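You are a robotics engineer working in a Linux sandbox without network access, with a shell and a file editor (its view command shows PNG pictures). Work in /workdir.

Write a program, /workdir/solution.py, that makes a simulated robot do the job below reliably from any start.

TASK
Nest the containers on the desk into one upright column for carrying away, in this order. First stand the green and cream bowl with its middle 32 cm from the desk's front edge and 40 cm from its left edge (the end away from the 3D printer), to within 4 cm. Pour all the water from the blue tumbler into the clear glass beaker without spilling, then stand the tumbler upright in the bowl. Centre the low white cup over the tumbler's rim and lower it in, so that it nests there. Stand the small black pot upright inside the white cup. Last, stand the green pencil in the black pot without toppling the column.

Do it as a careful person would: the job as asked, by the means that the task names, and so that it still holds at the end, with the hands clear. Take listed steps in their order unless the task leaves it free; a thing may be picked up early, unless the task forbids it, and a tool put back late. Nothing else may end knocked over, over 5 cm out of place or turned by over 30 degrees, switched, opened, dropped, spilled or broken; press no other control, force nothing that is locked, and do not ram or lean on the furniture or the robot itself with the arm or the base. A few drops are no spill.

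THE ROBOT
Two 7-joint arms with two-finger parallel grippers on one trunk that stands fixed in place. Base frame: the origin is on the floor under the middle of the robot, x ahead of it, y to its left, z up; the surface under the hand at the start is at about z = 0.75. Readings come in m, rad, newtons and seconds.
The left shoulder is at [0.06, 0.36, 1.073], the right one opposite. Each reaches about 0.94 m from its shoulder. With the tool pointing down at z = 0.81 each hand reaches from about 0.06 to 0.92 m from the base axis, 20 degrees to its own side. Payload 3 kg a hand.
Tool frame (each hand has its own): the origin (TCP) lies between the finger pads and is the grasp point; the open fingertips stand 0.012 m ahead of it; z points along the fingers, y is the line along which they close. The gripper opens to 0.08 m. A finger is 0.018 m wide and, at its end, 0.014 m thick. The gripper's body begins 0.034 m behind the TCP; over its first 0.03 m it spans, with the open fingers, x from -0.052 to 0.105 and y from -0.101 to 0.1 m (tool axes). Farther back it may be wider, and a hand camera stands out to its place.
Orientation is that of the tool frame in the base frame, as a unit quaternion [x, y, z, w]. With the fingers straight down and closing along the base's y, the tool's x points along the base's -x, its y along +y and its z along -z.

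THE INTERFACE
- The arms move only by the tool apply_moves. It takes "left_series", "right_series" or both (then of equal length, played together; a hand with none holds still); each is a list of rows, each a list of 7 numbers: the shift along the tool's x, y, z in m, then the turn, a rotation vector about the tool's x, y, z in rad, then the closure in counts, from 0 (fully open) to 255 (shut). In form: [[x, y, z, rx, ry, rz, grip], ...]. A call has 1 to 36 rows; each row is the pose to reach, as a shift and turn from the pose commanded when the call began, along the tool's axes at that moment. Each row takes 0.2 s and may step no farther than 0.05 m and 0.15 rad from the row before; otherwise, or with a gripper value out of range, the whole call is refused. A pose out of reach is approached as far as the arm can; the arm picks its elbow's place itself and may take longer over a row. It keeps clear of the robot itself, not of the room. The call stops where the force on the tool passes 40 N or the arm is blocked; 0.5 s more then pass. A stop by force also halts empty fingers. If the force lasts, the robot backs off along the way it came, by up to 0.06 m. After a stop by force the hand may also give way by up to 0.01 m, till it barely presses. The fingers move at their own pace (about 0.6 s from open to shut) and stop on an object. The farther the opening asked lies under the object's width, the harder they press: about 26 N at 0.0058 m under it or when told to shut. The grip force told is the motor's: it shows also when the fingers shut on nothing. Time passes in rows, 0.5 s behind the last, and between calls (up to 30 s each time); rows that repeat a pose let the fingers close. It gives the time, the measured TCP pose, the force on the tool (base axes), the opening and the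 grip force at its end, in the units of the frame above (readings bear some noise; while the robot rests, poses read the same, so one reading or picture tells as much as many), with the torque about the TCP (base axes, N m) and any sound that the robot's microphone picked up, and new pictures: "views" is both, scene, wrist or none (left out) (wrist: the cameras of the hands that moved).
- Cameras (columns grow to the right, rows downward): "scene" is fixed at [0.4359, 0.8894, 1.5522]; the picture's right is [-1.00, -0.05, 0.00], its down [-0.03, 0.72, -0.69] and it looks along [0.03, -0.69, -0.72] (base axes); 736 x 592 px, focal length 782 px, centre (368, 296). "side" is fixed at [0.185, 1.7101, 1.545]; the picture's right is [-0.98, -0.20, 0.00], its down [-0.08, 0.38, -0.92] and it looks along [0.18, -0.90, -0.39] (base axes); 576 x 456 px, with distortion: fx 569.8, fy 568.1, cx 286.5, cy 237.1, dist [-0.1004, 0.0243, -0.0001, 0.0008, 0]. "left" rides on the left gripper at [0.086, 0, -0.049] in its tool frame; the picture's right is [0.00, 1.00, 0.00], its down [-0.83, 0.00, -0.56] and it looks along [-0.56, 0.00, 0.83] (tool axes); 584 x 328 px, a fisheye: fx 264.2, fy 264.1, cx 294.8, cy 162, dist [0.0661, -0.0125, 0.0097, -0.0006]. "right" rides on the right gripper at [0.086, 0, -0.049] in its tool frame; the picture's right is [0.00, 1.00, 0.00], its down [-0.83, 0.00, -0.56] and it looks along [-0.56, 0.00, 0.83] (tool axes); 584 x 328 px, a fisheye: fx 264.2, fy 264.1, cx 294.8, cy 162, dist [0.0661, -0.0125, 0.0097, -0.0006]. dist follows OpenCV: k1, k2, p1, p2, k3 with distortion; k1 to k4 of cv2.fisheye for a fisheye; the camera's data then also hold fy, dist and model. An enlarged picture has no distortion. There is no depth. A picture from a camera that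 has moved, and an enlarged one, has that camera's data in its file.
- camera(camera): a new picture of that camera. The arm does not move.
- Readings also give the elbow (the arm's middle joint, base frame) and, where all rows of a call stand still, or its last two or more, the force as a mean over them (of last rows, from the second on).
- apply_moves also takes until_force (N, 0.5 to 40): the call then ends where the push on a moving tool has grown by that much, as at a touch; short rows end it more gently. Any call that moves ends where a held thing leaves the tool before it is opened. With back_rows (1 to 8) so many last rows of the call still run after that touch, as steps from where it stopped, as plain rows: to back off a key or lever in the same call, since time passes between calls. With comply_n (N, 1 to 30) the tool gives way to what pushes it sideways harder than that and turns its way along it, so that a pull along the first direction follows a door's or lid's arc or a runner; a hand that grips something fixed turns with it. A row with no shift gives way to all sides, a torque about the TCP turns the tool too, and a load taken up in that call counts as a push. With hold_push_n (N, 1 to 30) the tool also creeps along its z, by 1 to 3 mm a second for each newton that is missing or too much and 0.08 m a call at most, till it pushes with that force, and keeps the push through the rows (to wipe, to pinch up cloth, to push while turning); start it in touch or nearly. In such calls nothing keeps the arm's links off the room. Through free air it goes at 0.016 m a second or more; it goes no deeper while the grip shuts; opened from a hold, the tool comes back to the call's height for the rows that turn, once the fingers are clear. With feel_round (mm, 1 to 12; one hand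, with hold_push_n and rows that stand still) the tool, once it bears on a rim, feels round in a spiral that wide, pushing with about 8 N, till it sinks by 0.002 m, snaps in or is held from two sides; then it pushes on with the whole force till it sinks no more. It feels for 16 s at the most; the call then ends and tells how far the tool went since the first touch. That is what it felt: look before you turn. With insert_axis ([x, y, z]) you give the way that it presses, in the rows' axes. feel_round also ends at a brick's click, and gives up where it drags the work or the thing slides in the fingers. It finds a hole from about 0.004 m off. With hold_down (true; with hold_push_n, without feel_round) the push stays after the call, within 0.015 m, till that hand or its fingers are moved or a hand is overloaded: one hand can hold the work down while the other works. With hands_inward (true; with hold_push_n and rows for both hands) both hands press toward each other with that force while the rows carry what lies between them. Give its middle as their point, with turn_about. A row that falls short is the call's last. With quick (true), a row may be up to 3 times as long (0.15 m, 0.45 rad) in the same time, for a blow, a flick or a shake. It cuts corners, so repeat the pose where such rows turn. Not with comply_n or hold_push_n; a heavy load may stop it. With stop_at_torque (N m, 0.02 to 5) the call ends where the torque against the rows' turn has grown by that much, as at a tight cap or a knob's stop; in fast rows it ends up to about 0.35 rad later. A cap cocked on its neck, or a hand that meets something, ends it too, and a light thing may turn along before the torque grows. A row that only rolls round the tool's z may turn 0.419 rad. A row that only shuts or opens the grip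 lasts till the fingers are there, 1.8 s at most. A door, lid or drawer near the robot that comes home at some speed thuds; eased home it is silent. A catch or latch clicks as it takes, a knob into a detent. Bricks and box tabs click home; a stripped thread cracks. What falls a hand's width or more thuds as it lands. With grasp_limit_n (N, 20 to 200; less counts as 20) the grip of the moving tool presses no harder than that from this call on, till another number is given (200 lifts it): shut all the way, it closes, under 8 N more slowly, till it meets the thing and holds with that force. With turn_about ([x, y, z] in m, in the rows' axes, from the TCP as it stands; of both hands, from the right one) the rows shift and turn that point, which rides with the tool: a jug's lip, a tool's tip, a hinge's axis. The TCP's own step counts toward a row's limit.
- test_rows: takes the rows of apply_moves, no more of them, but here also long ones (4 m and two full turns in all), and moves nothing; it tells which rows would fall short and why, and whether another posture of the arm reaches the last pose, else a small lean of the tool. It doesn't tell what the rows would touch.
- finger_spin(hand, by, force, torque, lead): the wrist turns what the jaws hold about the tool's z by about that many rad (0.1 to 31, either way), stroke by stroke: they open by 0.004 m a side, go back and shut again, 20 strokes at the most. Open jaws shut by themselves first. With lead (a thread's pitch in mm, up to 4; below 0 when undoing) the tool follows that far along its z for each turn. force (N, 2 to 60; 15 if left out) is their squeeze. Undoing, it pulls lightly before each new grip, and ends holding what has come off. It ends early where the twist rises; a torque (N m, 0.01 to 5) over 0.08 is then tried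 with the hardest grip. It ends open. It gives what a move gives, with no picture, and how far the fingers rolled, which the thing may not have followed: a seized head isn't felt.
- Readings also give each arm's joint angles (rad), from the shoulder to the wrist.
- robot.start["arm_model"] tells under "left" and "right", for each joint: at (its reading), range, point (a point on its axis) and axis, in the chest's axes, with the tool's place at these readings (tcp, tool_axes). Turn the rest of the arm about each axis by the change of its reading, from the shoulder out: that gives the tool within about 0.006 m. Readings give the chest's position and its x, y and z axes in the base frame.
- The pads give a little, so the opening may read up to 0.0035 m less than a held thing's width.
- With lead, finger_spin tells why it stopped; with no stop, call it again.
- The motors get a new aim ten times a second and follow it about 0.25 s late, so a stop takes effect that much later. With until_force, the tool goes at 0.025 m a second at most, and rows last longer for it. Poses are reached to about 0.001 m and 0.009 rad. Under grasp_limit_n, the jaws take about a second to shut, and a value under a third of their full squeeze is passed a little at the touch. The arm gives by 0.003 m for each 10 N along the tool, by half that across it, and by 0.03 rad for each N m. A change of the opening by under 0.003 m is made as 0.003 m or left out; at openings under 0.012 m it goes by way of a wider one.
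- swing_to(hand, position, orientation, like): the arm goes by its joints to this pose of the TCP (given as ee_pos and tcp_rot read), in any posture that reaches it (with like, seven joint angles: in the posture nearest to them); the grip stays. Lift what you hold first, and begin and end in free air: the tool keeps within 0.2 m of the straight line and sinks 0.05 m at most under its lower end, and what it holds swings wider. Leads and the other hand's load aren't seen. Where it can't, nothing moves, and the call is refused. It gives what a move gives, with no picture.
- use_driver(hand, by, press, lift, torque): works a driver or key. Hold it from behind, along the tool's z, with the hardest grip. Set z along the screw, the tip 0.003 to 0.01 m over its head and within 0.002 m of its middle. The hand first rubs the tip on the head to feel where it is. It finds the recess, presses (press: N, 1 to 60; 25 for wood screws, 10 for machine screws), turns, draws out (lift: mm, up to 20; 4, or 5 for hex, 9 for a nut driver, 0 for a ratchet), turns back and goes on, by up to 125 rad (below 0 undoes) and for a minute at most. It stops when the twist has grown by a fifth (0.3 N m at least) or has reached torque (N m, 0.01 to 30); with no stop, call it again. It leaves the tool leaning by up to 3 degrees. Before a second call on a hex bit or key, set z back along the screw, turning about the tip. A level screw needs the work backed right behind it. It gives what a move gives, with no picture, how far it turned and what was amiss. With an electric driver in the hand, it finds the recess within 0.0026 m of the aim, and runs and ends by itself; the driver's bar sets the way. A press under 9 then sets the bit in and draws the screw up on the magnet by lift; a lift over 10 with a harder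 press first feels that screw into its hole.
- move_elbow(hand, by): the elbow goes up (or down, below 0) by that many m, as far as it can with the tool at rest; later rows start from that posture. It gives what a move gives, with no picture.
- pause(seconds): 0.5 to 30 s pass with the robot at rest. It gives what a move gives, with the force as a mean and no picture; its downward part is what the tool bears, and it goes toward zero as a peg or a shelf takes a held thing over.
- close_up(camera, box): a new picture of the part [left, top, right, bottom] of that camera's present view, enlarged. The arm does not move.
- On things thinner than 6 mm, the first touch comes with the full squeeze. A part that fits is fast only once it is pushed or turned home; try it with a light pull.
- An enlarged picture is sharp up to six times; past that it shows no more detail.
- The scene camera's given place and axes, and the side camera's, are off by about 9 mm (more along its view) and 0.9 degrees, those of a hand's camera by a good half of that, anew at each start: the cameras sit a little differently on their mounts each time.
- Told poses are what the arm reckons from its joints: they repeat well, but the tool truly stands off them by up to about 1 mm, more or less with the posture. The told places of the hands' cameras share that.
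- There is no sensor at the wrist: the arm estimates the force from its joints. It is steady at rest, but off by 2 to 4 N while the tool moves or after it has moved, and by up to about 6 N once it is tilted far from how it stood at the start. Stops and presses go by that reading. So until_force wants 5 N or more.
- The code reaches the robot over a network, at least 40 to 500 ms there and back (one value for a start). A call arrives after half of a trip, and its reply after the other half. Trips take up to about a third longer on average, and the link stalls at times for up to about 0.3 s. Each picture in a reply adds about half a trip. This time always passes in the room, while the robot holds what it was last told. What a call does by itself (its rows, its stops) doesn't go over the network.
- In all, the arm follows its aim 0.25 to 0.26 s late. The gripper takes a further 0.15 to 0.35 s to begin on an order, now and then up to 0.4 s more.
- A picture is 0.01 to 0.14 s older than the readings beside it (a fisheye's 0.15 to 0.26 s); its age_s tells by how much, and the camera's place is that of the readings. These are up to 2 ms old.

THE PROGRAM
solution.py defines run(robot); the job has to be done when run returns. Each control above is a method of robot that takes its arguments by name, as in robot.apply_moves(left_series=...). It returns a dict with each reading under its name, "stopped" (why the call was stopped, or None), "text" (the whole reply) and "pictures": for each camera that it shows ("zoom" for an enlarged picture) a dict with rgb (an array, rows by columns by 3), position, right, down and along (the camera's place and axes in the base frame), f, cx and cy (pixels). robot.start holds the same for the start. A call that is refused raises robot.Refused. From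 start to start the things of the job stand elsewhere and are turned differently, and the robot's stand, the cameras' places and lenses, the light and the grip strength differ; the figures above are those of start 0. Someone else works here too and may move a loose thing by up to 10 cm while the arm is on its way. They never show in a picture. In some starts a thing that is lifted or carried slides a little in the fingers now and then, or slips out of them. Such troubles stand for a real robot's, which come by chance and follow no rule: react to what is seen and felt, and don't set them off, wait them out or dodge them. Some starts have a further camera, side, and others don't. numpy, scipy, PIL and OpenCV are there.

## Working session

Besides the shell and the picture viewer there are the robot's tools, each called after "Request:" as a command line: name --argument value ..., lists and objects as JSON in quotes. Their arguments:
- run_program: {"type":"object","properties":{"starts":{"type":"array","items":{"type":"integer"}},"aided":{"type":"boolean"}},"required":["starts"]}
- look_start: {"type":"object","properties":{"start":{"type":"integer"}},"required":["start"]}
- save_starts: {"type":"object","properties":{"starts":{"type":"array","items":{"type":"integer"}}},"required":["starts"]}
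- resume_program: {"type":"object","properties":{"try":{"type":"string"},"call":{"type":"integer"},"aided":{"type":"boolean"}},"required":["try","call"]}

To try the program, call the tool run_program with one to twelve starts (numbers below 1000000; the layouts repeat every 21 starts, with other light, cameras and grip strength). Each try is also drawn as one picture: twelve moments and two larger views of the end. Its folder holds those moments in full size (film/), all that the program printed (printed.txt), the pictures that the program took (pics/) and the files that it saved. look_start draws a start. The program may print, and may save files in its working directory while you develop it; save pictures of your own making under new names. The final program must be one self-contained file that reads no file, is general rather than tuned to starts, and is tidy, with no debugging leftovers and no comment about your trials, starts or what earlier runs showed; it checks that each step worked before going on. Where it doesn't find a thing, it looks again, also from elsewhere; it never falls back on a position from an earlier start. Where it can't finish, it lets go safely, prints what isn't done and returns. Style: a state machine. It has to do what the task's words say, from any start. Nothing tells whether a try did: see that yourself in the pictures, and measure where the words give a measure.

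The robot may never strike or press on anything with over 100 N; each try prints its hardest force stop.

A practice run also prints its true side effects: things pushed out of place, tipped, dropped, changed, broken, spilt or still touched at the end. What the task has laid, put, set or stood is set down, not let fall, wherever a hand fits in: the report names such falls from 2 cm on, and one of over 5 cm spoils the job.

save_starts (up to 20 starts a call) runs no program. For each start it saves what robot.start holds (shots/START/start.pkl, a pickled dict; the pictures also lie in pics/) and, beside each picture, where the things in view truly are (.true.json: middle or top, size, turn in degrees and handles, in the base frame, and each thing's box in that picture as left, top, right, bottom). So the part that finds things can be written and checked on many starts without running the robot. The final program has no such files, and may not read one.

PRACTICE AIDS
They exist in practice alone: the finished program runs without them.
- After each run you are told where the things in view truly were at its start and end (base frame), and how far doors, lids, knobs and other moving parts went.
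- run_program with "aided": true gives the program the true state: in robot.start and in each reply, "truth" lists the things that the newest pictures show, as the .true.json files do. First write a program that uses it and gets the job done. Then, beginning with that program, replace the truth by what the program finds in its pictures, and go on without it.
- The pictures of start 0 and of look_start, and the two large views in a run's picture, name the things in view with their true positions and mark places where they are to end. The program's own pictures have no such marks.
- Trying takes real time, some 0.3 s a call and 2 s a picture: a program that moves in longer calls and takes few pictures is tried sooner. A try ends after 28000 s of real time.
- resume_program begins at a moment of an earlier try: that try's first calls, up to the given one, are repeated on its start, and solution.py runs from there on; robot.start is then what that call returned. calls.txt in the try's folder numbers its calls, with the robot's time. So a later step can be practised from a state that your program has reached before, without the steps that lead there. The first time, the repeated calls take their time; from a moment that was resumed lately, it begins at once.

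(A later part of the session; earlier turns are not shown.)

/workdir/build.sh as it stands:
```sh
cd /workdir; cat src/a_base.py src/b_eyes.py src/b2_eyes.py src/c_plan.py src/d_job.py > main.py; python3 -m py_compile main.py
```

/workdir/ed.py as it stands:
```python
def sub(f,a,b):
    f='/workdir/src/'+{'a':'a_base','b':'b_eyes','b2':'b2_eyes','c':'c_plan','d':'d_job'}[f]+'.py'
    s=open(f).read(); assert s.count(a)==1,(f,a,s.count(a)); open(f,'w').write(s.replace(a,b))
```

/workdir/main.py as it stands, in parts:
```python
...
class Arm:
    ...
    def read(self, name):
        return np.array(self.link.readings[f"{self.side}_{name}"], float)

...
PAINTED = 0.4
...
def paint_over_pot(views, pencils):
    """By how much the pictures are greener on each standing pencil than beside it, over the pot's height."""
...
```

```bash
cd /workdir && cat src/b2_eyes.py
```

```text
def merit(views, thing, tolerance=0.0015, count=60):
    """How well the pictures bear a thing out, from 0 to 1.  Little of it in view counts for little."""
    found, judged = sum(view.support(thing, tolerance, count) for view in views)
    return found / np.maximum(judged, 0.3)


def evidence(views, thing, tolerance=0.0015, count=60):
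    """By how much the edges that are there outweigh those that are missing."""
    found, judged = sum(view.support(thing, tolerance, count) for view in views)
    return found - 0.5 * judged


def in_view(views, thing):
    """How many whole outlines of a thing the pictures could show."""
    return sum(view.support(thing, 0.0015, 60)[1] for view in views)


def refit(views, thing, freedom, tolerance=0.004):
    return fit(views, [thing], freedom, [1.5 * tolerance, tolerance, 0.002, 0.001])[0]


def best_of(views, candidates, tolerance, freedom):
    """The candidate that suits the pictures best, once the likeliest few have been fitted."""
    scores = evidence(views, candidates, tolerance, 24)
    finds = []
    for _ in range(4):
        index = np.argmax(scores)
        guess = Thing(candidates.shape, candidates.foot[index], candidates.axis[index])
        finds.append(refit(views, guess, freedom, tolerance))
        scores[candidates.distance_to(guess) < 3 * tolerance] = -np.inf
    return max(finds, key=lambda thing: evidence(views, thing))


def standing_at(shape, feet):
    return Thing(shape, feet, np.broadcast_to(UP, feet.shape))


def tone_map(views, tone, points):
    """The tone at points in the room, as the views agree on it; the median where none tells."""
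    agreed = np.ma.median(np.ma.masked_invalid([view.sample(tone, view.project(points)) for view in views]), axis=0)
    return agreed.filled(np.nan_to_num(np.ma.median(agreed)))


def is_bare(views, feet, radius):
    """Whether nothing flat and light lies within the radius of each point."""
    around = radius * np.multiply.outer([0, 0.6, 1.2], heading(np.linspace(0, 2 * np.pi, 12))).reshape(-1, 3)
    tone = tone_map(views, GLASS, feet[:, None] + around)
    return tone.max(1) < np.median(tone) + 6


def patch(thing, radii, heights):
    """Points on rings around an upright thing's axis."""
    radius, height, angle = pose_grid(radii, heights, np.linspace(0, 2 * np.pi, 24, endpoint=False))
    return thing.foot + np.outer(height, UP) + radius[:, None] * heading(angle)


def contrast(views, tone, points, share, ground):
    """By how much the given share of the points exceeds the ground in a tone; not a number if unseen."""
    contrasts = []
    for view in views:
        own, other = (view.sample(tone, view.project(where)) for where in (points, ground))
        if np.isfinite(own).mean() > 0.5 and np.isfinite(other).mean() > 0.15:
            contrasts.append(np.nanquantile(own, 1 - share) - np.nanmedian(other))
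    return np.median(contrasts) if contrasts else np.nan


def shows_in(views, thing, bowl):
    """Whether a container's sign is seen at its place in the column."""
    radii, heights, tone, share, least = SIGNS[thing.shape]
    inside = patch(bowl, [0.05, 0.06, 0.07], [BOWL.height])
    return contrast(views, tone, patch(thing, radii, heights), share, inside) > least


def right_way_up(views, pot):
    """A vertical pot, turned so that its top is the end where the dark mouth is."""
    standing = pot if pot.upright else pot.reversed()
    darkness = contrast(views, BLACK, patch(standing, *SIGNS[POT][:2]), 0.3, patch(standing, [0.05, 0.065, 0.08], [0]))
    return standing.reversed() if darkness < MOUTH_DARKNESS else standing


def shows_water(view):
    """Whether a water surface is seen in the held tumbler."""
    tumbler, views = view.held[0], [view.without()]
    levels = standing_at(WATER, tumbler.foot + np.outer(np.arange(0.015, 0.075, 0.0015), tumbler.axis))
    return merit(views, best_of(views, levels, 0.002, FLOATING)) > 0.57


def as_slid(view):
    """A held container as it sits now: it may have slid down, and along the pads."""
    held = view.held[0]
    if held.shape not in CONTAINERS or not held.upright:
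        return held
    down, along = pose_grid(np.arange(0, 0.031, 0.002), np.arange(-0.016, 0.017, 0.002))
    shifts = np.outer(along, heading(view.pose[3])) - np.outer(down, UP)
    scores = merit([view], Thing(held.shape, held.foot + shifts, held.axis + 0 * shifts), 0.002, 80)
    return held.moved(shifts[np.argmax(scores - 5 * np.hypot(down, along))])


def paint_end(view):
    """The pixel row at which the green paint ends toward the foot of the held pencil."""
    pencil = view.held[0]
    line = pencil.foot + np.outer(np.arange(-0.04, 0.07, 0.0003), pencil.axis)
    green = view.greenness(line + np.multiply.outer([-0.002, 0, 0.002], frame(view.pose)[:, 1])[:, None]).max(0)
    return view.project(line[np.argmin(np.nancumsum(np.clip(green, 0, 2 * PAINTED) - PAINTED))])[1]


def paint_over_pot(views, pencils):
    """By how much the pictures are greener on each standing pencil than beside it, over the pot's height."""
    axes = pencils.axis[..., None, :]
    line = pencils.foot[..., None, :] + PAINT_OVER_POT[:, None] * axes
    ridges = []
    for view in views:
        across = np.multiply.outer([-0.007, -0.002, 0.002, 0.007], unit(np.cross(axes, line - view.place)))
        left, *middle, right = np.clip(view.greenness(line + across), 0, 2 * PAINTED)
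        ridges.append((sum(middle) - left - right) / 2)
    ridges = np.concatenate(ridges, -1)
    return np.nansum(ridges, -1) / np.maximum(np.isfinite(ridges).sum(-1), len(PAINT_OVER_POT) / 2)


def greenest(views, pencils):
    """The standing pencil that the pictures show: the best of the candidates, shifted in ever finer steps."""
    scores = paint_over_pot(views, pencils)
    shifts = np.reshape(pose_grid(*[range(-2, 3), range(-2, 3), 0] * 2), (2, 3, -1)).swapaxes(1, 2)
    for step in (0.003, 0.0015, 0.0007):
        foot, axis = pencils.foot[np.argmax(scores)], pencils.axis[np.argmax(scores)]
        low, high = foot + PAINT_OVER_POT[[0, -1], None, None] * axis + step * shifts
        pencils = Thing(PENCIL, low - (high - low) * (low - foot)[:, 2:] / (high - low)[:, 2:], unit(high - low))
        scores = paint_over_pot(views, pencils) - 1.6 * step * np.linalg.norm(shifts, axis=(0, 2))
    return Thing(PENCIL, pencils.foot[np.argmax(scores)], pencils.axis[np.argmax(scores)])


def as_swung(view, as_taken):
    """The held pencil as it sits now.  One that was taken lying may have swung down about the pads."""
    pencil, taken, axes = view.held[0], as_taken.held[0], frame(view.pose)
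    if taken.stands:
        return pencil
    angles = np.radians(np.arange(0, 40, 0.5)) * np.sign(pencil.axis @ axes[:, 0])
    swings = [pencil.moved(0, rotation, view.pose[:3]) for rotation in turn(axes[:, 1], angles)]
    row = as_taken.project(taken.foot + UNPAINTED * taken.axis)[1] + paint_end(view) - paint_end(as_taken)
    return min(swings, key=lambda swung: abs(view.project(swung.foot + UNPAINTED * swung.axis)[1] - row))


class Eyes:
    """Keeps the room up to date from the pictures of the hand cameras."""

    def __init__(self, link, room):
        self.link, self.room = link, room
        self.mounts = {"left": np.zeros(6), "right": np.zeros(6)}
        self.overview = []

    def look(self, arm):
        picture = self.link.call("camera", camera=arm.side)["pictures"][arm.side]
        return View(picture, self.mounts[arm.side], arm.pose, arm.width, arm.held)

    def screened(self, views, shape, over_bowl=False):
        """The views without the things that could hide a thing, or be taken for it."""
        others = [thing for other, thing in self.room.things.items()
                  if other is not shape and not (over_bowl and other in self.room.stacked)]
        tower = Thing(TOWER, self.room.on_desk(*TOWER_SPOT), UP)
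        return [view.without([*others, tower, *view.held]) for view in views]

    # ---- the whole desk

    def calibrate(self, views):
        """Correct the cameras' mounts on the finger pads and on the three things that show best."""
        feet = np.column_stack(pose_grid(np.arange(0.25, 1.0, 0.01), np.arange(-0.45, 0.56, 0.01), DESK_Z))
        marks = []
        for shape in (BOWL, TUMBLER, CUP):
            found, judged = sum(view.without(marks).support(standing_at(shape, feet), 0.012, 20) for view in views)
            marks.append(Thing(shape, feet[np.argmax(found / (judged + 0.5))], UP))
        for mount in self.mounts.values():
            mount[:] = 0
        tolerances = [0.02, 0.014, 0.01, 0.007, 0.005, 0.003, 0.002, 0.001]
        marks = fit(views, marks, 4 * STANDING, tolerances, [*self.mounts.values()])
        marks = [mark for mark in marks if merit([view.without() for view in views], mark) > CLEAR]
        if len(marks) < 2:
            raise Setback("too little is seen to calibrate the cameras")
        self.room.things = {mark.shape: mark for mark in marks}

    def find_desk(self, views):
        """Find the front and left edges: going outward, the first straight lines where the dark top ends."""
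        views = [view.without() for view in views]

        def first_edge(angles, outward, offsets, span):
            normals = heading(angles + outward)[:, None, None]
            points = DESK_Z * UP + offsets[:, None, None] * normals + span[:, None] * np.cross(UP, normals)
            drops = np.ma.masked_invalid([view.edges(BLACK, points, normals, 0, 0)[0][..., 0] for view in views])
            clarity = np.median(np.tanh(drops / 2).mean(0).filled(0), -1)
            clarity[:, 10:] -= np.maximum.accumulate(np.maximum(clarity.max(0), 0))[:-10]
            row, column = np.unravel_index(np.argmax(clarity), clarity.shape)
            if clarity[row, column] < 0.2:
                raise Setback("the desk's edges are not found")
            return angles[row], offsets[column] + DESK_CHAMFER

        angle, front = first_edge(np.radians(np.arange(-8, 8.1, 0.5)), np.pi,
                                  np.arange(-0.55, -0.22, 0.002), np.linspace(-0.35, 0.25, 30))
        _, left = first_edge(np.array([angle]), np.pi / 2,
                             np.arange(0.25, 0.65, 0.002), front - np.linspace(0.03, 0.5, 30))
        self.room.desk_axes = turn(UP, angle)
        self.room.corner = self.room.desk_axes @ [-front, left, DESK_Z]

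    def survey(self, views):
        """Find everything afresh.  What is not found is left out of the room."""
        room, last_seen = self.room, dict(self.room.last_seen)
        if room.corner is None:
            self.calibrate(views)
            self.find_desk(views)
        for shape in [shape for shape in room.things if shape not in room.stacked[1:]]:
            thing = room.things[shape]
            if thing.fallen or (shape is PENCIL and thing.stands) or not self.confirm(views, shape):
                del room.things[shape]
        if BOWL not in room.things:
            room.things = {shape: thing for shape, thing in room.things.items() if shape not in room.stacked}
            room.stacked = []
            self.seek(views, BOWL)
        if BOWL in room.things:
            self.check_column(views)
        for shape in (TUMBLER, CUP, BOTTLE, PENCIL, POT, BEAKER):
            if shape not in room.things:
                self.seek(views, shape)
                if shape in CONTAINERS and shape in last_seen:
                    self.seek_fallen(views, shape, last_seen[shape])
        if POT in room.things and POT not in room.stacked and room.things[POT].vertical:
            room.note(right_way_up(self.screened(views, POT), room.things[POT]))
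        self.overview = [view.without(room.things.values()) for view in views]

    # ---- things on the desk

    def free_grid(self, shape, spacing, near, radius):
        """A grid over the desk, and which of its points are free for a thing: all, or those near a point."""
        x, y = np.meshgrid(*[np.arange(0.01, size, spacing) for size in DESK_SIZE])
        grid = self.room.on_desk(x, -y)
        free = self.room.gap(as_spheres(grid), [shape]) > shape.foot_radius - 0.012
        return grid, free if near is None else free & (np.linalg.norm((grid - near)[..., :2], axis=-1) < radius)

    def search_standing(self, views, shape, near, radius, upside_down=False):
        grid, free = self.free_grid(shape, 0.006, near, radius)
        candidates = standing_at(shape, grid[free])
        return best_of(views, candidates.reversed() if upside_down else candidates, 0.005, STANDING)

    def search_lying(self, views, shape, near, radius):
        """Try all headings at the points where the thing's tone stands out, or where its edges are dense."""
        spacing = 0.004
        grid, free = self.free_grid(shape, spacing, near, radius)
        middles = grid + shape.radius_at(shape.height / 2) * UP
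        if shape is POT:
            free[free] = is_bare(views, grid[free], shape.height / 2)
            edges = [np.tanh(np.hypot(*np.gradient(view.sample(BLACK, view.project(middles))))) for view in views]
            density = np.ma.masked_invalid(edges).mean(0).filled(0)
            relief = ndimage.uniform_filter(density, int(2.5 * shape.rim_radius / spacing))
        else:
            relief = ndimage.white_tophat(tone_map(views, shape.tone, middles), int(3 * shape.rim_radius / spacing) + 3)
        headings = np.linspace(0, np.pi if shape is PENCIL else 2 * np.pi, 30)
        index, yaw = pose_grid(np.argsort(relief[free])[-300:], headings)
        axes = unit(heading(yaw) + (shape.rim_radius - shape.foot_radius) / shape.height * UP)
        return best_of(views, Thing(shape, middles[free][index] - shape.height / 2 * axes, axes), 0.004, LYING)

    def search_at_bowl(self, views, shape, radii, heights, tilts):
        """Try a thing all round the bowl, with its middle and its outward tilt within the given ranges."""
        bearing, out, height, tilt = pose_grid(np.radians(np.arange(0, 360, 6)), np.arange(*radii, 0.007),
                                               np.arange(*heights, 0.007), np.radians(np.arange(*tilts, 15)))
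        middles = self.room.things[BOWL].foot + out[:, None] * heading(bearing) + np.outer(height, UP)
        axes = leaning(tilt, bearing)
        return best_of(views, Thing(shape, middles - shape.height / 2 * axes, axes), 0.005, PERCHED)

    def seek(self, views, shape, near=None, least=LIKELY):
        """Look for a thing, anywhere or near a point, and note it in the room.  Tells whether it is found."""
        views = self.screened(views, shape)
        found = (self.search_lying if shape is PENCIL else self.search_standing)(views, shape, near, MOVED_RADIUS)
        if merit(views, found) > least:
            self.room.note(found)
        return self.room.things.get(shape) is found

    def seek_fallen(self, views, shape, near):
        """Note a container as fallen if the pictures bear that out better than that it stands."""
        room = self.room
        on_desk = self.screened(views, shape)
        lying = self.search_lying(on_desk, shape, near, FALLEN_RADIUS)
        if shape is POT and dot(lying.axis, lying.middle - room.on_desk(*BOWL_SPOT)) < 0:
            lying = lying.reversed()  # both ends look alike; what glances off the bowl tips away from it
        upended = self.search_standing(on_desk, shape, near, FALLEN_RADIUS, upside_down=True)
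        finds = [(on_desk, lying), (on_desk, upended)]
        if TUMBLER in room.stacked:
            for screened, ranges in ((on_desk, AGAINST_BOWL), (self.screened(views, shape, over_bowl=True), ON_BOWL)):
                propped = self.search_at_bowl(screened, shape, *ranges)
                if merit(screened, propped) > CERTAIN:
                    finds.append((screened, propped))
        best = max(finds, key=lambda find: evidence(*find))
        if evidence(*best) > max(FALLEN_EVIDENCE, evidence(on_desk, room.things[shape]) if shape in room.things else 0):
            room.note(best[1])

    def confirm(self, views, shape):
        """Whether a thing is where the room has it, as far as the views tell.  Corrects its place."""
        known = self.room.things[shape]
        over_bowl = self.room.over_bowl(known)
        screened = self.screened(views, shape, over_bowl)
        if in_view(screened, known) < 0.3:
            return True
        if shape is PENCIL and known.stands:
            nearby = greenest(screened, Thing(PENCIL, known.foot[None], known.axis[None]))
            return paint_over_pot(screened, nearby) > PAINTED
        freedom = PERCHED if over_bowl and shape is not BOWL else STANDING if known.vertical else LYING
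        fitted = refit(screened, known, freedom)
        score = merit(screened, fitted)
        if score > LIKELY:
            self.room.note(fitted)
        if score > CLEAR:
            return True
        found_nearby = not known.fallen and self.seek(views, shape, known.middle, max(score + 0.15, LIKELY))
        return found_nearby or score > DOUBTFUL

    def refresh(self, view, focus=None):
        """Find the thing in focus anew, and follow any other loose thing that has plainly been moved."""
        if focus and not self.confirm([view], focus):
            raise Setback(f"the {focus.name} is not where it was")
        for shape, thing in list(self.room.things.items()):
            if shape is not focus and shape not in self.room.stacked:
                screened = self.screened([view], shape)
                if in_view(screened, thing) > 0.8 and merit(screened, thing, 0.004) < DOUBTFUL:
                    self.seek([view], shape, thing.middle, 0.8)

    # ---- things in the column

    def seek_in_column(self, views, shape, known=None):
        """Whether the next container rests in the column.  If so, it is noted in the room."""
        seat = self.room.seat(shape)
        views = self.screened(views, shape, over_bowl=True)
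        found = known or Thing(shape, seat, UP)
        if shape is TUMBLER and not known:
            across = np.linspace(-0.015, 0.015, 11)
            candidates = standing_at(shape, seat + np.column_stack(pose_grid(across, across, 0)))
            found = best_of(views, candidates, 0.003, STANDING)
        if not shows_in(views, found, self.room.things[BOWL]):
            return False
        self.room.note(found)
        self.room.stacked.append(shape)
        return True

    def seek_standing_pencil(self, views):
        """Note a pencil that sticks out of the cup.  It is part of the column if it runs inside the pot."""
        views = self.screened(views, PENCIL, over_bowl=True)
        across = np.linspace(-0.024, 0.024, 9)
        x, y, lean, yaw = pose_grid(across, across, np.radians(range(0, 49, 4)), np.radians(range(0, 360, 8)))
        feet = self.room.seat(PENCIL) + np.column_stack([x, y, 0 * x])
        found = greenest(views, Thing(PENCIL, feet, leaning(lean, yaw)))
        if paint_over_pot(views, found) > PAINTED:
            self.room.note(found)
            to_pot = self.room.things[POT].foot + 0.75 * POT.height * UP - found.foot
            if np.linalg.norm(to_pot - to_pot[2] / found.axis[2] * found.axis) < BESIDE_POT:
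                self.room.stacked.append(PENCIL)

    def check_column(self, views):
        """Note how much of the column stands.  What is missed there is left out of the room."""
        room = self.room
        known = {shape: room.things.pop(shape) for shape in room.stacked[1:]}
        room.stacked = [BOWL]
        for shape in CONTAINERS:
            if shape in room.things or not self.seek_in_column(views, shape, known.get(shape)):
                break
        if POT in room.stacked and PENCIL not in room.things:
            self.seek_standing_pencil(views)
        if room.stacked == [BOWL] and not room.bowl_is_placed():
            room.stacked = []
```

```bash
cd /workdir && sed -n 1,60p src/b_eyes.py; cat t56.py; cat t54.py
```

```text
# --------------------------------------------------------------------------------------------
# Seeing

LENS_LIMIT = 1.08
OUTLINE_ERROR = 0.0007
MOUNT_ERROR = np.array([0.004, 0.004, 0.006, 0.006, 0.006, 0.006])
STANDING = np.diag([0.004, 0.004, 0, 0, 0, 0])
LYING = np.diag([0.003, 0.003, 0, 0, 0, 0.08])
PERCHED = np.diag([0.004, 0.004, 0.004, 0.08, 0.08, 0.08])
FLOATING = np.diag([0.002, 0.002, 0.003, 0, 0, 0])
DESK_CHAMFER = 0.003
MOVED_RADIUS = 0.14
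FALLEN_RADIUS = 0.25
DOUBTFUL, LIKELY, CLEAR, CERTAIN = 0.3, 0.48, 0.66, 0.86
FALLEN_EVIDENCE = 0.8
MOUTH_DARKNESS = 5.5
UNPAINTED = 0.01
PAINT_OVER_POT = np.linspace(0.064, 0.112, 13)
PAINTED = 0.4
BESIDE_POT = 0.016

# Where a fallen thing can be propped up by the bowl: ranges of its radius, height and outward tilt.
AGAINST_BOWL = ((0.09, 0.12), (0.028, 0.04), (-75, 76))
ON_BOWL = ((0.04, 0.076), (0.06, 0.105), (-30, 91))

# How a container shows in the column: the radii and heights of a patch on it, and a tone in which
# the given share of that patch exceeds the bowl's inside by the given amount.
SIGNS = {
    TUMBLER: ([0.034], [0.06, 0.07, 0.08, 0.09], BLUE, 0.15, 1.3),
    CUP: ([0.018, 0.022, 0.026, 0.03], [0.045], NOT_BLUE, 0.75, -2.3),
    POT: ([0.003, 0.006, 0.009, 0.012], [0.056], BLACK, 0.5, 4.0),
}

# One finger of the shut gripper: its two parts, and the seam between its dark pad and its light body.
FINGER_PARTS = np.array([[(x, y, z) for x in (-0.0115, 0.0115) for y, z in section] for section in (
    [(0, 0.013), (0.016, 0.013), (-0.001, -0.012), (0.021, -0.012)],
    [(0.002, -0.012), (0.021, -0.012), (0.008, -0.045), (0.04, -0.045)])])
PAD_SEAM = np.array([(0.0097, 0.0086, 0.011), (0.0097, 0.0086, -0.004), (-0.0097, 0.0084, -0.004)])


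def outline(thing, eye, count):
    """Points of a thing's outline as seen from the eye, the outward direction at each, and which
    of them show.  The thing may stand for many: its foot and axis can be arrays."""
    shape = thing.shape
    foot, axis = thing.foot[..., None, :], thing.axis[..., None, :]
    eye_height = dot(eye - foot, axis)
    radial = eye - foot - eye_height[..., None] * axis
    near = unit(radial)
    side = np.cross(axis, near)
    graze = shape.radius_at(eye_height) / np.linalg.norm(radial, axis=-1)

    low, high = shape.seen
    flank_part = (high - low) / (high - low + 3 * shape.rim_radius + 0.02)
    ring = np.linspace(-np.pi, np.pi, 2 * round(count * (1 - flank_part) / 2), endpoint=False) + 0 * graze
    flank = np.linspace(low, high, int(count * flank_part / 2) + 2)[1:-1]
    flank_angle = np.arccos(np.clip(graze, -1, 1)) + 0 * flank
    wall_shows = np.cos(ring) > graze
    parts = [(ring, low, shape.radius_at(low), wall_shows != (eye_height < low)),
"""second opinion: surveys after the inspection in unaided runs"""
import pv,vt,sys,numpy as np,main as M
from multiprocessing import Pool
def one(a):
    run,c=a; fs,room,E=pv.setup(run); V=[pv.view(f,E.mounts) for f in fs]; out=[]
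    ks=[i for i in range(20,len(V)-7) if all(v.pose[2]>1.09 for v in V[i:i+8]) and (V[i-1].pose[2]<1.09 or False)]
    ks=[k+8*j for k in ks for j in range(6) if k+8*j+8<=len(V) and all(v.pose[2]>1.09 for v in V[k+8*j:k+8*j+8]) and all(v.pose[2]>1.09 for v in V[k:k+8*j])]
    base={s:t for s,t in room.things.items() if s in (M.BEAKER,M.BOTTLE)}
    for k in ks[:3]:
        room.things=dict(base); room.things[M.BOWL]=M.Thing(M.BOWL,np.array([*c,.75]),M.UP); room.stacked=[M.BOWL]; room.last_seen={M.POT:np.array([*c,.85]),M.CUP:np.array([*c,.85])}
        for s in M.CONTAINERS: room.note(M.Thing(s,room.seat(s),M.UP)); room.stacked.append(s)
        room.things[M.PENCIL]=M.Thing(M.PENCIL,room.seat(M.PENCIL),M.UP)
        sh=M.shows_in; sg=[]
        def s(views,thing,bowl):
            radii,heights,tone,share,least=M.SIGNS[thing.shape]; sg.append(round(float(M.contrast(views,tone,M.patch(thing,radii,heights),share,M.patch(bowl,[.05,.06,.07],[M.BOWL.height]))-least),1)); return sg[-1]>0
        M.shows_in=s; views=V[k:k+8]; E.survey(views); M.shows_in=sh; p=room.things.get(M.PENCIL)
        if p is None or M.POT not in room.stacked: out.append(f'{run} {k} {sg} none'); continue
        d=room.things[M.POT].foot+.75*.058*M.UP-p.foot; off=np.linalg.norm(d-d[2]/p.axis[2]*p.axis)
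        out.append(f"{run} {k} {sg} stacked {len(room.stacked)} off {off*1e3:.1f} lean {np.degrees(np.arccos(p.axis[2])):.0f} axis {p.axis.round(2)} mid {p.middle.round(3)} paint {M.paint_over_pot(E.screened(views,M.PENCIL,True),p):.2f}")
    return '\n'.join(out)
if __name__=='__main__':
    with Pool(4) as p:
        for o in p.imap(one,[('031_start5001',(.62,.103)),('031_start5003',(.635,.049)),('031_start5007',(.723,.099)),('031_start5011',(.622,.054))]): print(o)
"""replay the program's eyes on the pictures of an unaided run, from the tumbler's placing on"""
import pv,vt,sys,json,re,glob,os,numpy as np,main as M,cv2,pickle
from multiprocessing import Pool
def one(run):
    fs,room,E=pv.setup(run); V=[pv.view(f,E.mounts) for f in fs]
    k=next((i for i,v in enumerate(V[:-1]) if i>20 and abs(v.pose[2]-1.03)<.003 and abs(v.pose[4])<.02 and abs(V[i+1].pose[2]-1.03)<.003),None)
    if k is None: return run+' none'
    c=V[k].pose[:3]+.05*M.heading(V[k].pose[3]); c[2]=.75
    room.things={s:t for s,t in room.things.items() if s in (M.BEAKER,M.BOTTLE)}; room.things[M.BOWL]=M.Thing(M.BOWL,c,M.UP); room.stacked=[M.BOWL]
    views=V[k:k+2]
    for v in views: E.refresh(v,M.BOWL)
    g=M.greenest; got=[]; M.greenest=lambda *a: got.append(g(*a)) or got[-1]
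    sh=M.shows_in; sg=[]
    def s(views,thing,bowl):
        radii,heights,tone,share,least=M.SIGNS[thing.shape]; sg.append(round(float(M.contrast(views,tone,M.patch(thing,radii,heights),share,M.patch(bowl,[.05,.06,.07],[M.BOWL.height]))-least),1)); return True
    M.shows_in=s; E.check_column(views); M.greenest=g; M.shows_in=sh; p=got[0]
    d=room.things[M.POT].foot+.75*.058*M.UP-p.foot; off=np.linalg.norm(d-d[2]/p.axis[2]*p.axis)
    return f"{run} margins {sg} off {off*1e3:.1f} lean {np.degrees(np.arccos(p.axis[2])):.0f} paint {M.paint_over_pot(E.screened(views,M.PENCIL,True),p):.2f} tum-bowl {((room.things[M.TUMBLER].foot-room.things[M.BOWL].foot)[:2]*1e3).round()}"
if __name__=='__main__':
    with Pool(4) as p:
        for o in p.imap(one,sorted(os.path.basename(d) for d in glob.glob(sys.argv[1]))): print(o)
```

```bash
cd /workdir && cat t51.py; cat pv.py; ls runs | sed 's/_start.*//' | sort | uniq -c | tail -12; nproc
```

```text
import vt,main as M,numpy as np,glob,os,sys,pickle,time
from multiprocessing import Pool
def prep(run):
    rec,room,E=vt.setup(run); out=[]; groups=[]
    for i,r in enumerate(rec):
        k='inspect' if 'inspect' in r['stack'] else 'survey' if 'survey' in r['stack'] and len(r['stacked'])>=4 else None
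        if k:
            if groups and groups[-1][1][-1]==i-1 and groups[-1][0]==k and len(groups[-1][1])<8: groups[-1][1].append(i)
            else: groups.append((k,[i]))
        if 'put' in r['stack'] or 'stack' in r['stack']:
            if r['stack'][:2]==['look','stack'] and len(r['stacked'])==3: groups.append(('nopencil',[i]))
    for k,g in groups:
        if len(g)<2 and k!='nopencil': continue
        views=[vt.view(rec[i],E.mounts) for i in g]; T=vt.truth(rec[g[-1]])
        room.things={M.BOWL:T[M.BOWL],M.BEAKER:T[M.BEAKER]}; room.stacked=[M.BOWL]
        try:
            for v in views[:2] if k=='inspect' else []: E.refresh(v,M.BOWL)
        except M.Setback: pass
        E.check_column(views); room.things.pop(M.PENCIL,None); room.stacked=room.stacked[:4]
        if len(room.stacked)==4: out.append(pickle.dumps((run,k,views,[(t.shape.name,t.foot,t.axis) for t in room.things.values()],room.corner,room.desk_axes,T[M.PENCIL].middle,T[M.POT].middle)))
    return out
SH={s.name:s for s in (*M.COLUMN,M.BEAKER,M.BOTTLE)}
def ev(blob):
    run,k,views,things,corner,axes,tp,tpot=pickle.loads(blob)
    room=M.Room(); room.corner,room.desk_axes=corner,axes; room.things={SH[n]:M.Thing(SH[n],f,x) for n,f,x in things}; room.stacked=list(M.COLUMN[:4]); E=M.Eyes(None,room)
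    g=M.greenest; got=[]; M.greenest=lambda *a: got.append(g(*a)) or got[-1]; t=time.process_time(); E.seek_standing_pencil(views); t=time.process_time()-t; M.greenest=g; p=got[0]; kk=(M.PENCIL in room.things,M.PENCIL in room.stacked)
    to=np.linalg.norm((tp-tpot)[:2]); kind='in' if to<.017 else 'up' if to<.027 else 'out' if to<.06 else 'none'
    d=room.things[M.POT].foot+.75*.058*M.UP-p.foot; off=np.linalg.norm(d-d[2]/p.axis[2]*p.axis)
    d=tp-p.foot; err=np.linalg.norm(d-d@p.axis*p.axis)
    return run,(k,kind,*kk),off*1e3,err*1e3,np.degrees(np.arccos(p.axis[2])),float(M.paint_over_pot(E.screened(views,M.PENCIL,True),p)),t
if __name__=='__main__':
    with Pool(4) as p:
        if not os.path.exists('t51.pkl'):
            runs=sorted(f.split('/')[1] for f in glob.glob('runs/02[789]*/rec.pkl')); pickle.dump(sum(p.map(prep,runs),[]),open('t51.pkl','wb'))
        B=pickle.load(open('t51.pkl','rb')); R=p.map(ev,B)
        for k in sorted({r[1] for r in R}):
            a=np.array([r[2:] for r in R if r[1]==k]); print(f"   {k} n={len(a)} off {a[:,0].min():.1f}..{a[:,0].max():.1f} err mean {a[:,1].mean():.1f} max {a[:,1].max():.1f} lean {a[:,2].min():.0f}..{a[:,2].max():.0f} paint {a[:,3].min():.2f}..{np.median(a[:,3]):.2f}..{a[:,3].max():.2f} t {a[:,4].max():.1f}")
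        for r in R:
            if r[3]>4.5 and r[1][1]!='none': print(r[:2],np.round(r[2:],1))
"""views from the pics folder of an unaided run"""
import json,glob,numpy as np,main as M,vt
from PIL import Image
_r=vt.load('026_start3019'); REL={}
for r in _r:
    if r['cam'] not in REL:
        p=vt.pose(r); F=M.frame(p); P=r['pic']
        REL[r['cam']]=(F.T@(np.array(P['position'])-p[:3]),F.T@np.array([P['right'],P['down'],P['along']]).T)
def files(run): return [f for f in sorted(glob.glob(f'runs/{run}/pics/*.png')) if '/000_' not in f]
def view(f,mounts,opening=0.08,held=None):
    P=json.load(open(f[:-4]+'.json')); P['rgb']=np.array(Image.open(f).convert('RGB')); cam=f[:-4].split('_')[-1]
    t,A=REL[cam]; F=np.array([P['right'],P['down'],P['along']]).T@A.T
    pose=M.pose_from(np.array(P['position'])-F@t,F,0.)
    v=M.View(P,mounts[cam],pose,opening,held); v.rgb=P['rgb']; return v
def setup(run):
    room=M.Room(); E=M.Eyes(None,room); fs=files(run); E.survey([view(f,E.mounts) for f in fs[:8]]); return fs,room,E
      4 020
     12 021
      6 022
     12 023
     12 024
     12 025
      1 026
     12 027
      6 028
      6 029
      5 030
     12 031
2
```

```bash
cd /workdir && sed -n 60,209p src/b_eyes.py
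```

```text
    parts = [(ring, low, shape.radius_at(low), wall_shows != (eye_height < low)),
             (ring, high, shape.radius_at(high), wall_shows != (eye_height > high))]
    if shape.mouth:
        parts.append((ring, high, shape.mouth, eye_height > high + 0.01))
    parts += [(sign * flank_angle, flank, shape.radius_at(flank), np.abs(graze) < 1) for sign in (-1, 1)]
    angle, height, radius, shows = (np.concatenate(column, -1)[..., None]
                                    for column in zip(*[np.broadcast_arrays(*part) for part in parts]))

    out = np.cos(angle) * near + np.sin(angle) * side
    points = foot + height * axis + radius * out
    tangent = np.where((height > low) & (height < high), axis, np.cross(axis, out))
    normal = unit(np.cross(points - eye, tangent))
    return points, normal * np.sign(dot(normal, out))[..., None], shows[..., 0]


class View:
    """One picture of a hand camera.  `mount` is how far that camera sits off its told place and
    axes, as a shift and a turn; the array is shared, so that calibration corrects all views."""

    def __init__(self, picture, mount, pose, opening, held):
        self.mount, self.pose, self.opening = mount, pose, opening
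        self.held = [held.in_base(pose)] if held else []
        self.told_place = np.array(picture["position"])
        self.told_axes = np.array([picture["right"], picture["down"], picture["along"]]).T
        self.centre = np.array([picture["cx"], picture["cy"]])
        self.focal = np.array([picture["f"], picture["fy"]])
        self.distortion = [*picture["dist"][::-1], 1]
        self.logs = np.log(cv2.GaussianBlur(picture["rgb"].astype(np.float32), (0, 0), 0.8) + 8)

    @property
    def place(self):
        return self.told_place + self.told_axes @ self.mount[:3]

    def project(self, points, limit=LENS_LIMIT):
        axes = self.told_axes @ Rotation.from_rotvec(self.mount[3:]).as_matrix()
        local = (points - self.place) @ axes
        off_axis = np.sqrt(local[..., :1] ** 2 + local[..., 1:2] ** 2) + 1e-12
        angle = np.arctan2(off_axis, local[..., 2:])
        bent = np.where(angle < limit, angle * np.polyval(self.distortion, angle * angle), 9.0)
        return self.centre + self.focal * local[..., :2] * (bent / off_axis)

    def on_fingers(self, points):
        """Points given on one shut finger, as they lie on each of the two fingers."""
        opened = points + [0, self.opening / 2, 0]
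        return [self.pose[:3] + opened * [1, side, 1] @ frame(self.pose).T for side in (1, -1)]

    def seams(self):
        """Points along the seams of the finger pads, and the directions away from the pads."""
        points, normals = [], []
        for side, corners in zip((1, -1), self.on_fingers(PAD_SEAM)):
            for start, end in zip(corners, corners[1:]):
                points.append(np.linspace(start, end, 12)[2:-2])
                normals.append(unit(np.cross(side * (end - start), points[-1] - self.place)))
        return np.concatenate(points), np.concatenate(normals)

    def without(self, things=()):
        """A copy of the view in which the fingers and the given things are left out of all judgement."""
        cover = np.zeros(self.logs.shape[:2], np.uint8)
        for points in [*np.concatenate(self.on_fingers(FINGER_PARTS)), *[thing.spheres(24)[:, :3] for thing in things]]:
            pixels = self.project(points, limit=1.6)
            pixels = pixels[np.linalg.norm(pixels - self.centre, axis=1) < 1000]
            if len(pixels) > 2:
                cv2.fillConvexPoly(cover, cv2.convexHull(pixels.astype(np.int32)), 1)
        view = copy(self)
        view.logs = np.where(cv2.dilate(cover, np.ones((7, 7), np.uint8))[..., None], np.float32("nan"), self.logs)
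        return view

    def sample(self, tone, pixels):
        """The tone at the pixels; not a number where the picture doesn't tell."""
        flat = np.append(pixels, [0, 0]).astype(np.float32).reshape(-1, 2)
        rows = np.resize(flat, (len(flat) // 4096 + 1, min(len(flat), 4096), 2))
        image = cv2.transform(self.logs, np.float32([tone]))
        values = cv2.remap(image, rows, None, cv2.INTER_LINEAR, borderValue=np.nan)
        return values.ravel()[:len(flat) - 1].reshape(pixels.shape[:-1])

    def greenness(self, points):
        pixels = self.project(points)
        return np.minimum(self.sample(GREEN_OVER_RED, pixels), self.sample(GREEN_OVER_BLUE, pixels))

    def edges(self, tone, points, normals, tolerance, steps):
        """How far the tone drops at `steps` offsets to either side of the points, within the tolerance.
        Also gives one such step in pixels, and the pixels to a metre."""
        pixels = self.project(points)
        outward = (self.project(points + 1e-4 * normals) - pixels) / 1e-4
        scale = np.linalg.norm(outward, axis=-1)
        stride = np.maximum(tolerance * scale / (steps + 0.5), 1)
        offsets = np.arange(-steps - 1, steps + 2)[:, None] * (stride[..., None] * unit(outward))[..., None, :]
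        rise = np.diff(self.sample(tone, pixels[..., None, :] + offsets))
        drop = -rise[..., 1:] - rise[..., :-1]
        return np.abs(drop) if tone is LIGHTER_OR_DARKER else drop, stride, scale

    def support(self, thing, tolerance, count):
        """Which part of the outline has an edge near it, and which part can be judged at all."""
        points, normals, shows = outline(thing, self.place, count)
        drop = np.full(shows.shape, np.nan)
        drop[shows] = self.edges(thing.tone, points[shows], normals[shows], tolerance, 1)[0].max(-1)
        return np.stack([np.nansum(np.clip(1.3 * drop - 0.3, 0, 1), -1), np.isfinite(drop).sum(-1)]) / shows.sum(-1)

    def misfit(self, tone, points, normals, tolerance):
        """For each point, the offset in pixels of the likeliest edge near it, the weight and the
        coarseness of that finding, and the pixels by which a shift of the point closes the offset."""
        drop, stride, scale = self.edges(tone, points, normals, tolerance, 4)
        before, at, after = drop[:, :-2], drop[:, 1:-1], drop[:, 2:]
        steps = np.arange(-3, 4)
        offsets = steps + (before - after) / np.minimum(2 * (before + after - 2 * at), -1e-6)
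        peaks = np.where((at >= before) & (at >= after) & (at > 0.3), at, 0)
        pick = np.arange(len(points)), np.argmax(np.sqrt(peaks) * np.exp(-steps ** 2 / 18), 1)
        weights = np.minimum(peaks[pick], 1) ** 2 / (1 + (scale * OUTLINE_ERROR) ** 2)
        return np.where(weights > 0, offsets[pick] * stride, 0), weights, stride, scale[:, None] * normals


def fit(views, things, freedom, tolerances, mounts=()):
    """Move the things, and the given camera mounts, so that the outlines lie on the pictures' edges.
    The rows of `freedom` are shifts and turns of a thing that are about as large as may be expected.
    Each thing has a seventh unknown: the pixels by which blur makes it look wider."""
    things = list(things)
    bare = [view.without() for view in views]
    state = np.concatenate([np.zeros(7 * len(things)), *[mount / MOUNT_ERROR for mount in mounts]])

    def equations(view, tone, points, normals, tolerance, index=None):
        offsets, weights, strides, pixels = view.misfit(tone, points, normals, tolerance)
        slopes = np.zeros((len(points), len(state)))
        if index is not None:
            by_twist = np.hstack([pixels, np.cross(points - things[index].middle, pixels)])
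            slopes[:, 7 * index:7 * index + 7] = np.column_stack([by_twist @ freedom.T, np.ones(len(points))])
            offsets = offsets - state[7 * index + 6]
        for number, mount in enumerate(mounts):
            if mount is view.mount:
                by_twist = np.hstack([pixels @ view.told_axes, np.cross(points - view.place, pixels) @ view.told_axes])
                slopes[:, 7 * len(things) + 6 * number:][:, :6] = -by_twist * MOUNT_ERROR
        return slopes, offsets, weights, strides

    for tolerance in tolerances:
        blocks = [equations(view, BLACK, *view.seams(), tolerance) for view in views if mounts and tolerance < 0.008]
        for view in bare:
            for index, thing in enumerate(things):
                points, normals, shows = outline(thing, view.place, 80)
                blocks.append(equations(view, thing.tone, points[shows], normals[shows], tolerance, index))
        slopes, offsets, weights, strides = (np.concatenate(parts) for parts in zip(*blocks))
        change = np.zeros(len(state))
        for width in (3.0, 1.5, 1.0, 1.0):
            trust = weights / (strides ** 2 + ((offsets - slopes @ change) / width) ** 2)
            change = np.linalg.solve(slopes.T * trust @ slopes + np.eye(len(state)), slopes.T * trust @ offsets - state)
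        state += change
        for index, thing in enumerate(things):
            twist = change[7 * index:7 * index + 6] @ freedom
            things[index] = thing.moved(twist[:3], Rotation.from_rotvec(twist[3:]).as_matrix(), thing.middle)
        for mount, scaled in zip(mounts, state[7 * len(things):].reshape(-1, 6)):
            mount[:] = scaled * MOUNT_ERROR
    return things
```

```bash
cd /workdir && cat > e9.py <<'E'
from ed import sub
sub('b','PAINTED = 0.4\n','PAINTED = 0.4\nFAINT_PAINT = 0.3\n')
sub('b2','        if paint_over_pot(views, found) > PAINTED:\n','        if paint_over_pot(views, found) > FAINT_PAINT:\n')
sub('d','"""Look at the finished column from two sides, which shows where the pencil went."""','"""Look at the finished column from three sides, which shows where the pencil went."""')
sub('d','np.outer([1, -1], np.radians([50, 70, 30]))','np.outer([1, 0, -1], np.radians([50, 70, 30]))')
E
python e9.py && sh build.sh && awk 'length>120' main.py | head; python -m pyflakes main.py 2>&1 | head; timeout 500 python t51.py 2>&1 | tail -30
```

```text
python3.13: No module named pyflakes
   ('inspect', 'in', True, True) n=20 off 2.0..12.3 err mean 1.9 max 5.3 lean 20..30 paint 0.64..0.74..0.79 t 1.1
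   ('inspect', 'out', True, False) n=8 off 19.4..27.7 err mean 1.8 max 3.9 lean 17..45 paint 0.73..0.78..0.80 t 1.1
   ('inspect', 'up', True, False) n=6 off 19.6..25.6 err mean 1.8 max 2.6 lean 2..5 paint 0.66..0.75..0.80 t 1.0
   ('nopencil', 'none', False, False) n=5 off 7.8..41.4 err mean 222.8 max 262.8 lean 19..29 paint 0.21..0.24..0.27 t 0.7
   ('nopencil', 'none', True, False) n=18 off 36.4..87.5 err mean 217.2 max 276.3 lean 17..50 paint 0.30..0.42..0.63 t 0.8
   ('nopencil', 'none', True, True) n=1 off 9.8..9.8 err mean 269.5 max 269.5 lean 33..33 paint 0.45..0.45..0.45 t 0.5
   ('survey', 'in', True, True) n=1 off 7.5..7.5 err mean 1.1 max 1.1 lean 29..29 paint 0.51..0.51..0.51 t 2.7
   ('survey', 'none', False, False) n=8 off 38.1..50.1 err mean 220.7 max 261.6 lean 13..48 paint 0.05..0.07..0.13 t 3.7
   ('survey', 'out', True, False) n=14 off 21.5..27.0 err mean 1.3 max 3.5 lean 13..46 paint 0.59..0.67..0.76 t 3.7
   ('survey', 'up', True, False) n=5 off 16.0..22.7 err mean 1.7 max 2.8 lean 0..5 paint 0.50..0.55..0.77 t 3.9
('027_start400', ('inspect', 'in', True, True)) [12.3  5.3 23.4  0.8  0.8]
```

```bash
cd /workdir && cp main.py solution.py && cp main.py solution_032.py && rm -rf src_032 && cp -r src src_032 && python - <<'E'
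import ast,re
s=open('main.py').read(); t=ast.parse(s)
names=[n.name for n in ast.walk(t) if isinstance(n,(ast.FunctionDef,ast.ClassDef))]
for n in t.body:
    if isinstance(n,ast.Assign):
        for x in ast.walk(n.targets[0]):
            if isinstance(x,ast.Name): names.append(x.id)
    if isinstance(n,(ast.Import,ast.ImportFrom)): names+=[a.asname or a.name for a in n.names]
print([n for n in set(names) if len(re.findall(r'\b'+n+r'\b',s))<2])
E
```

```text
[]
```

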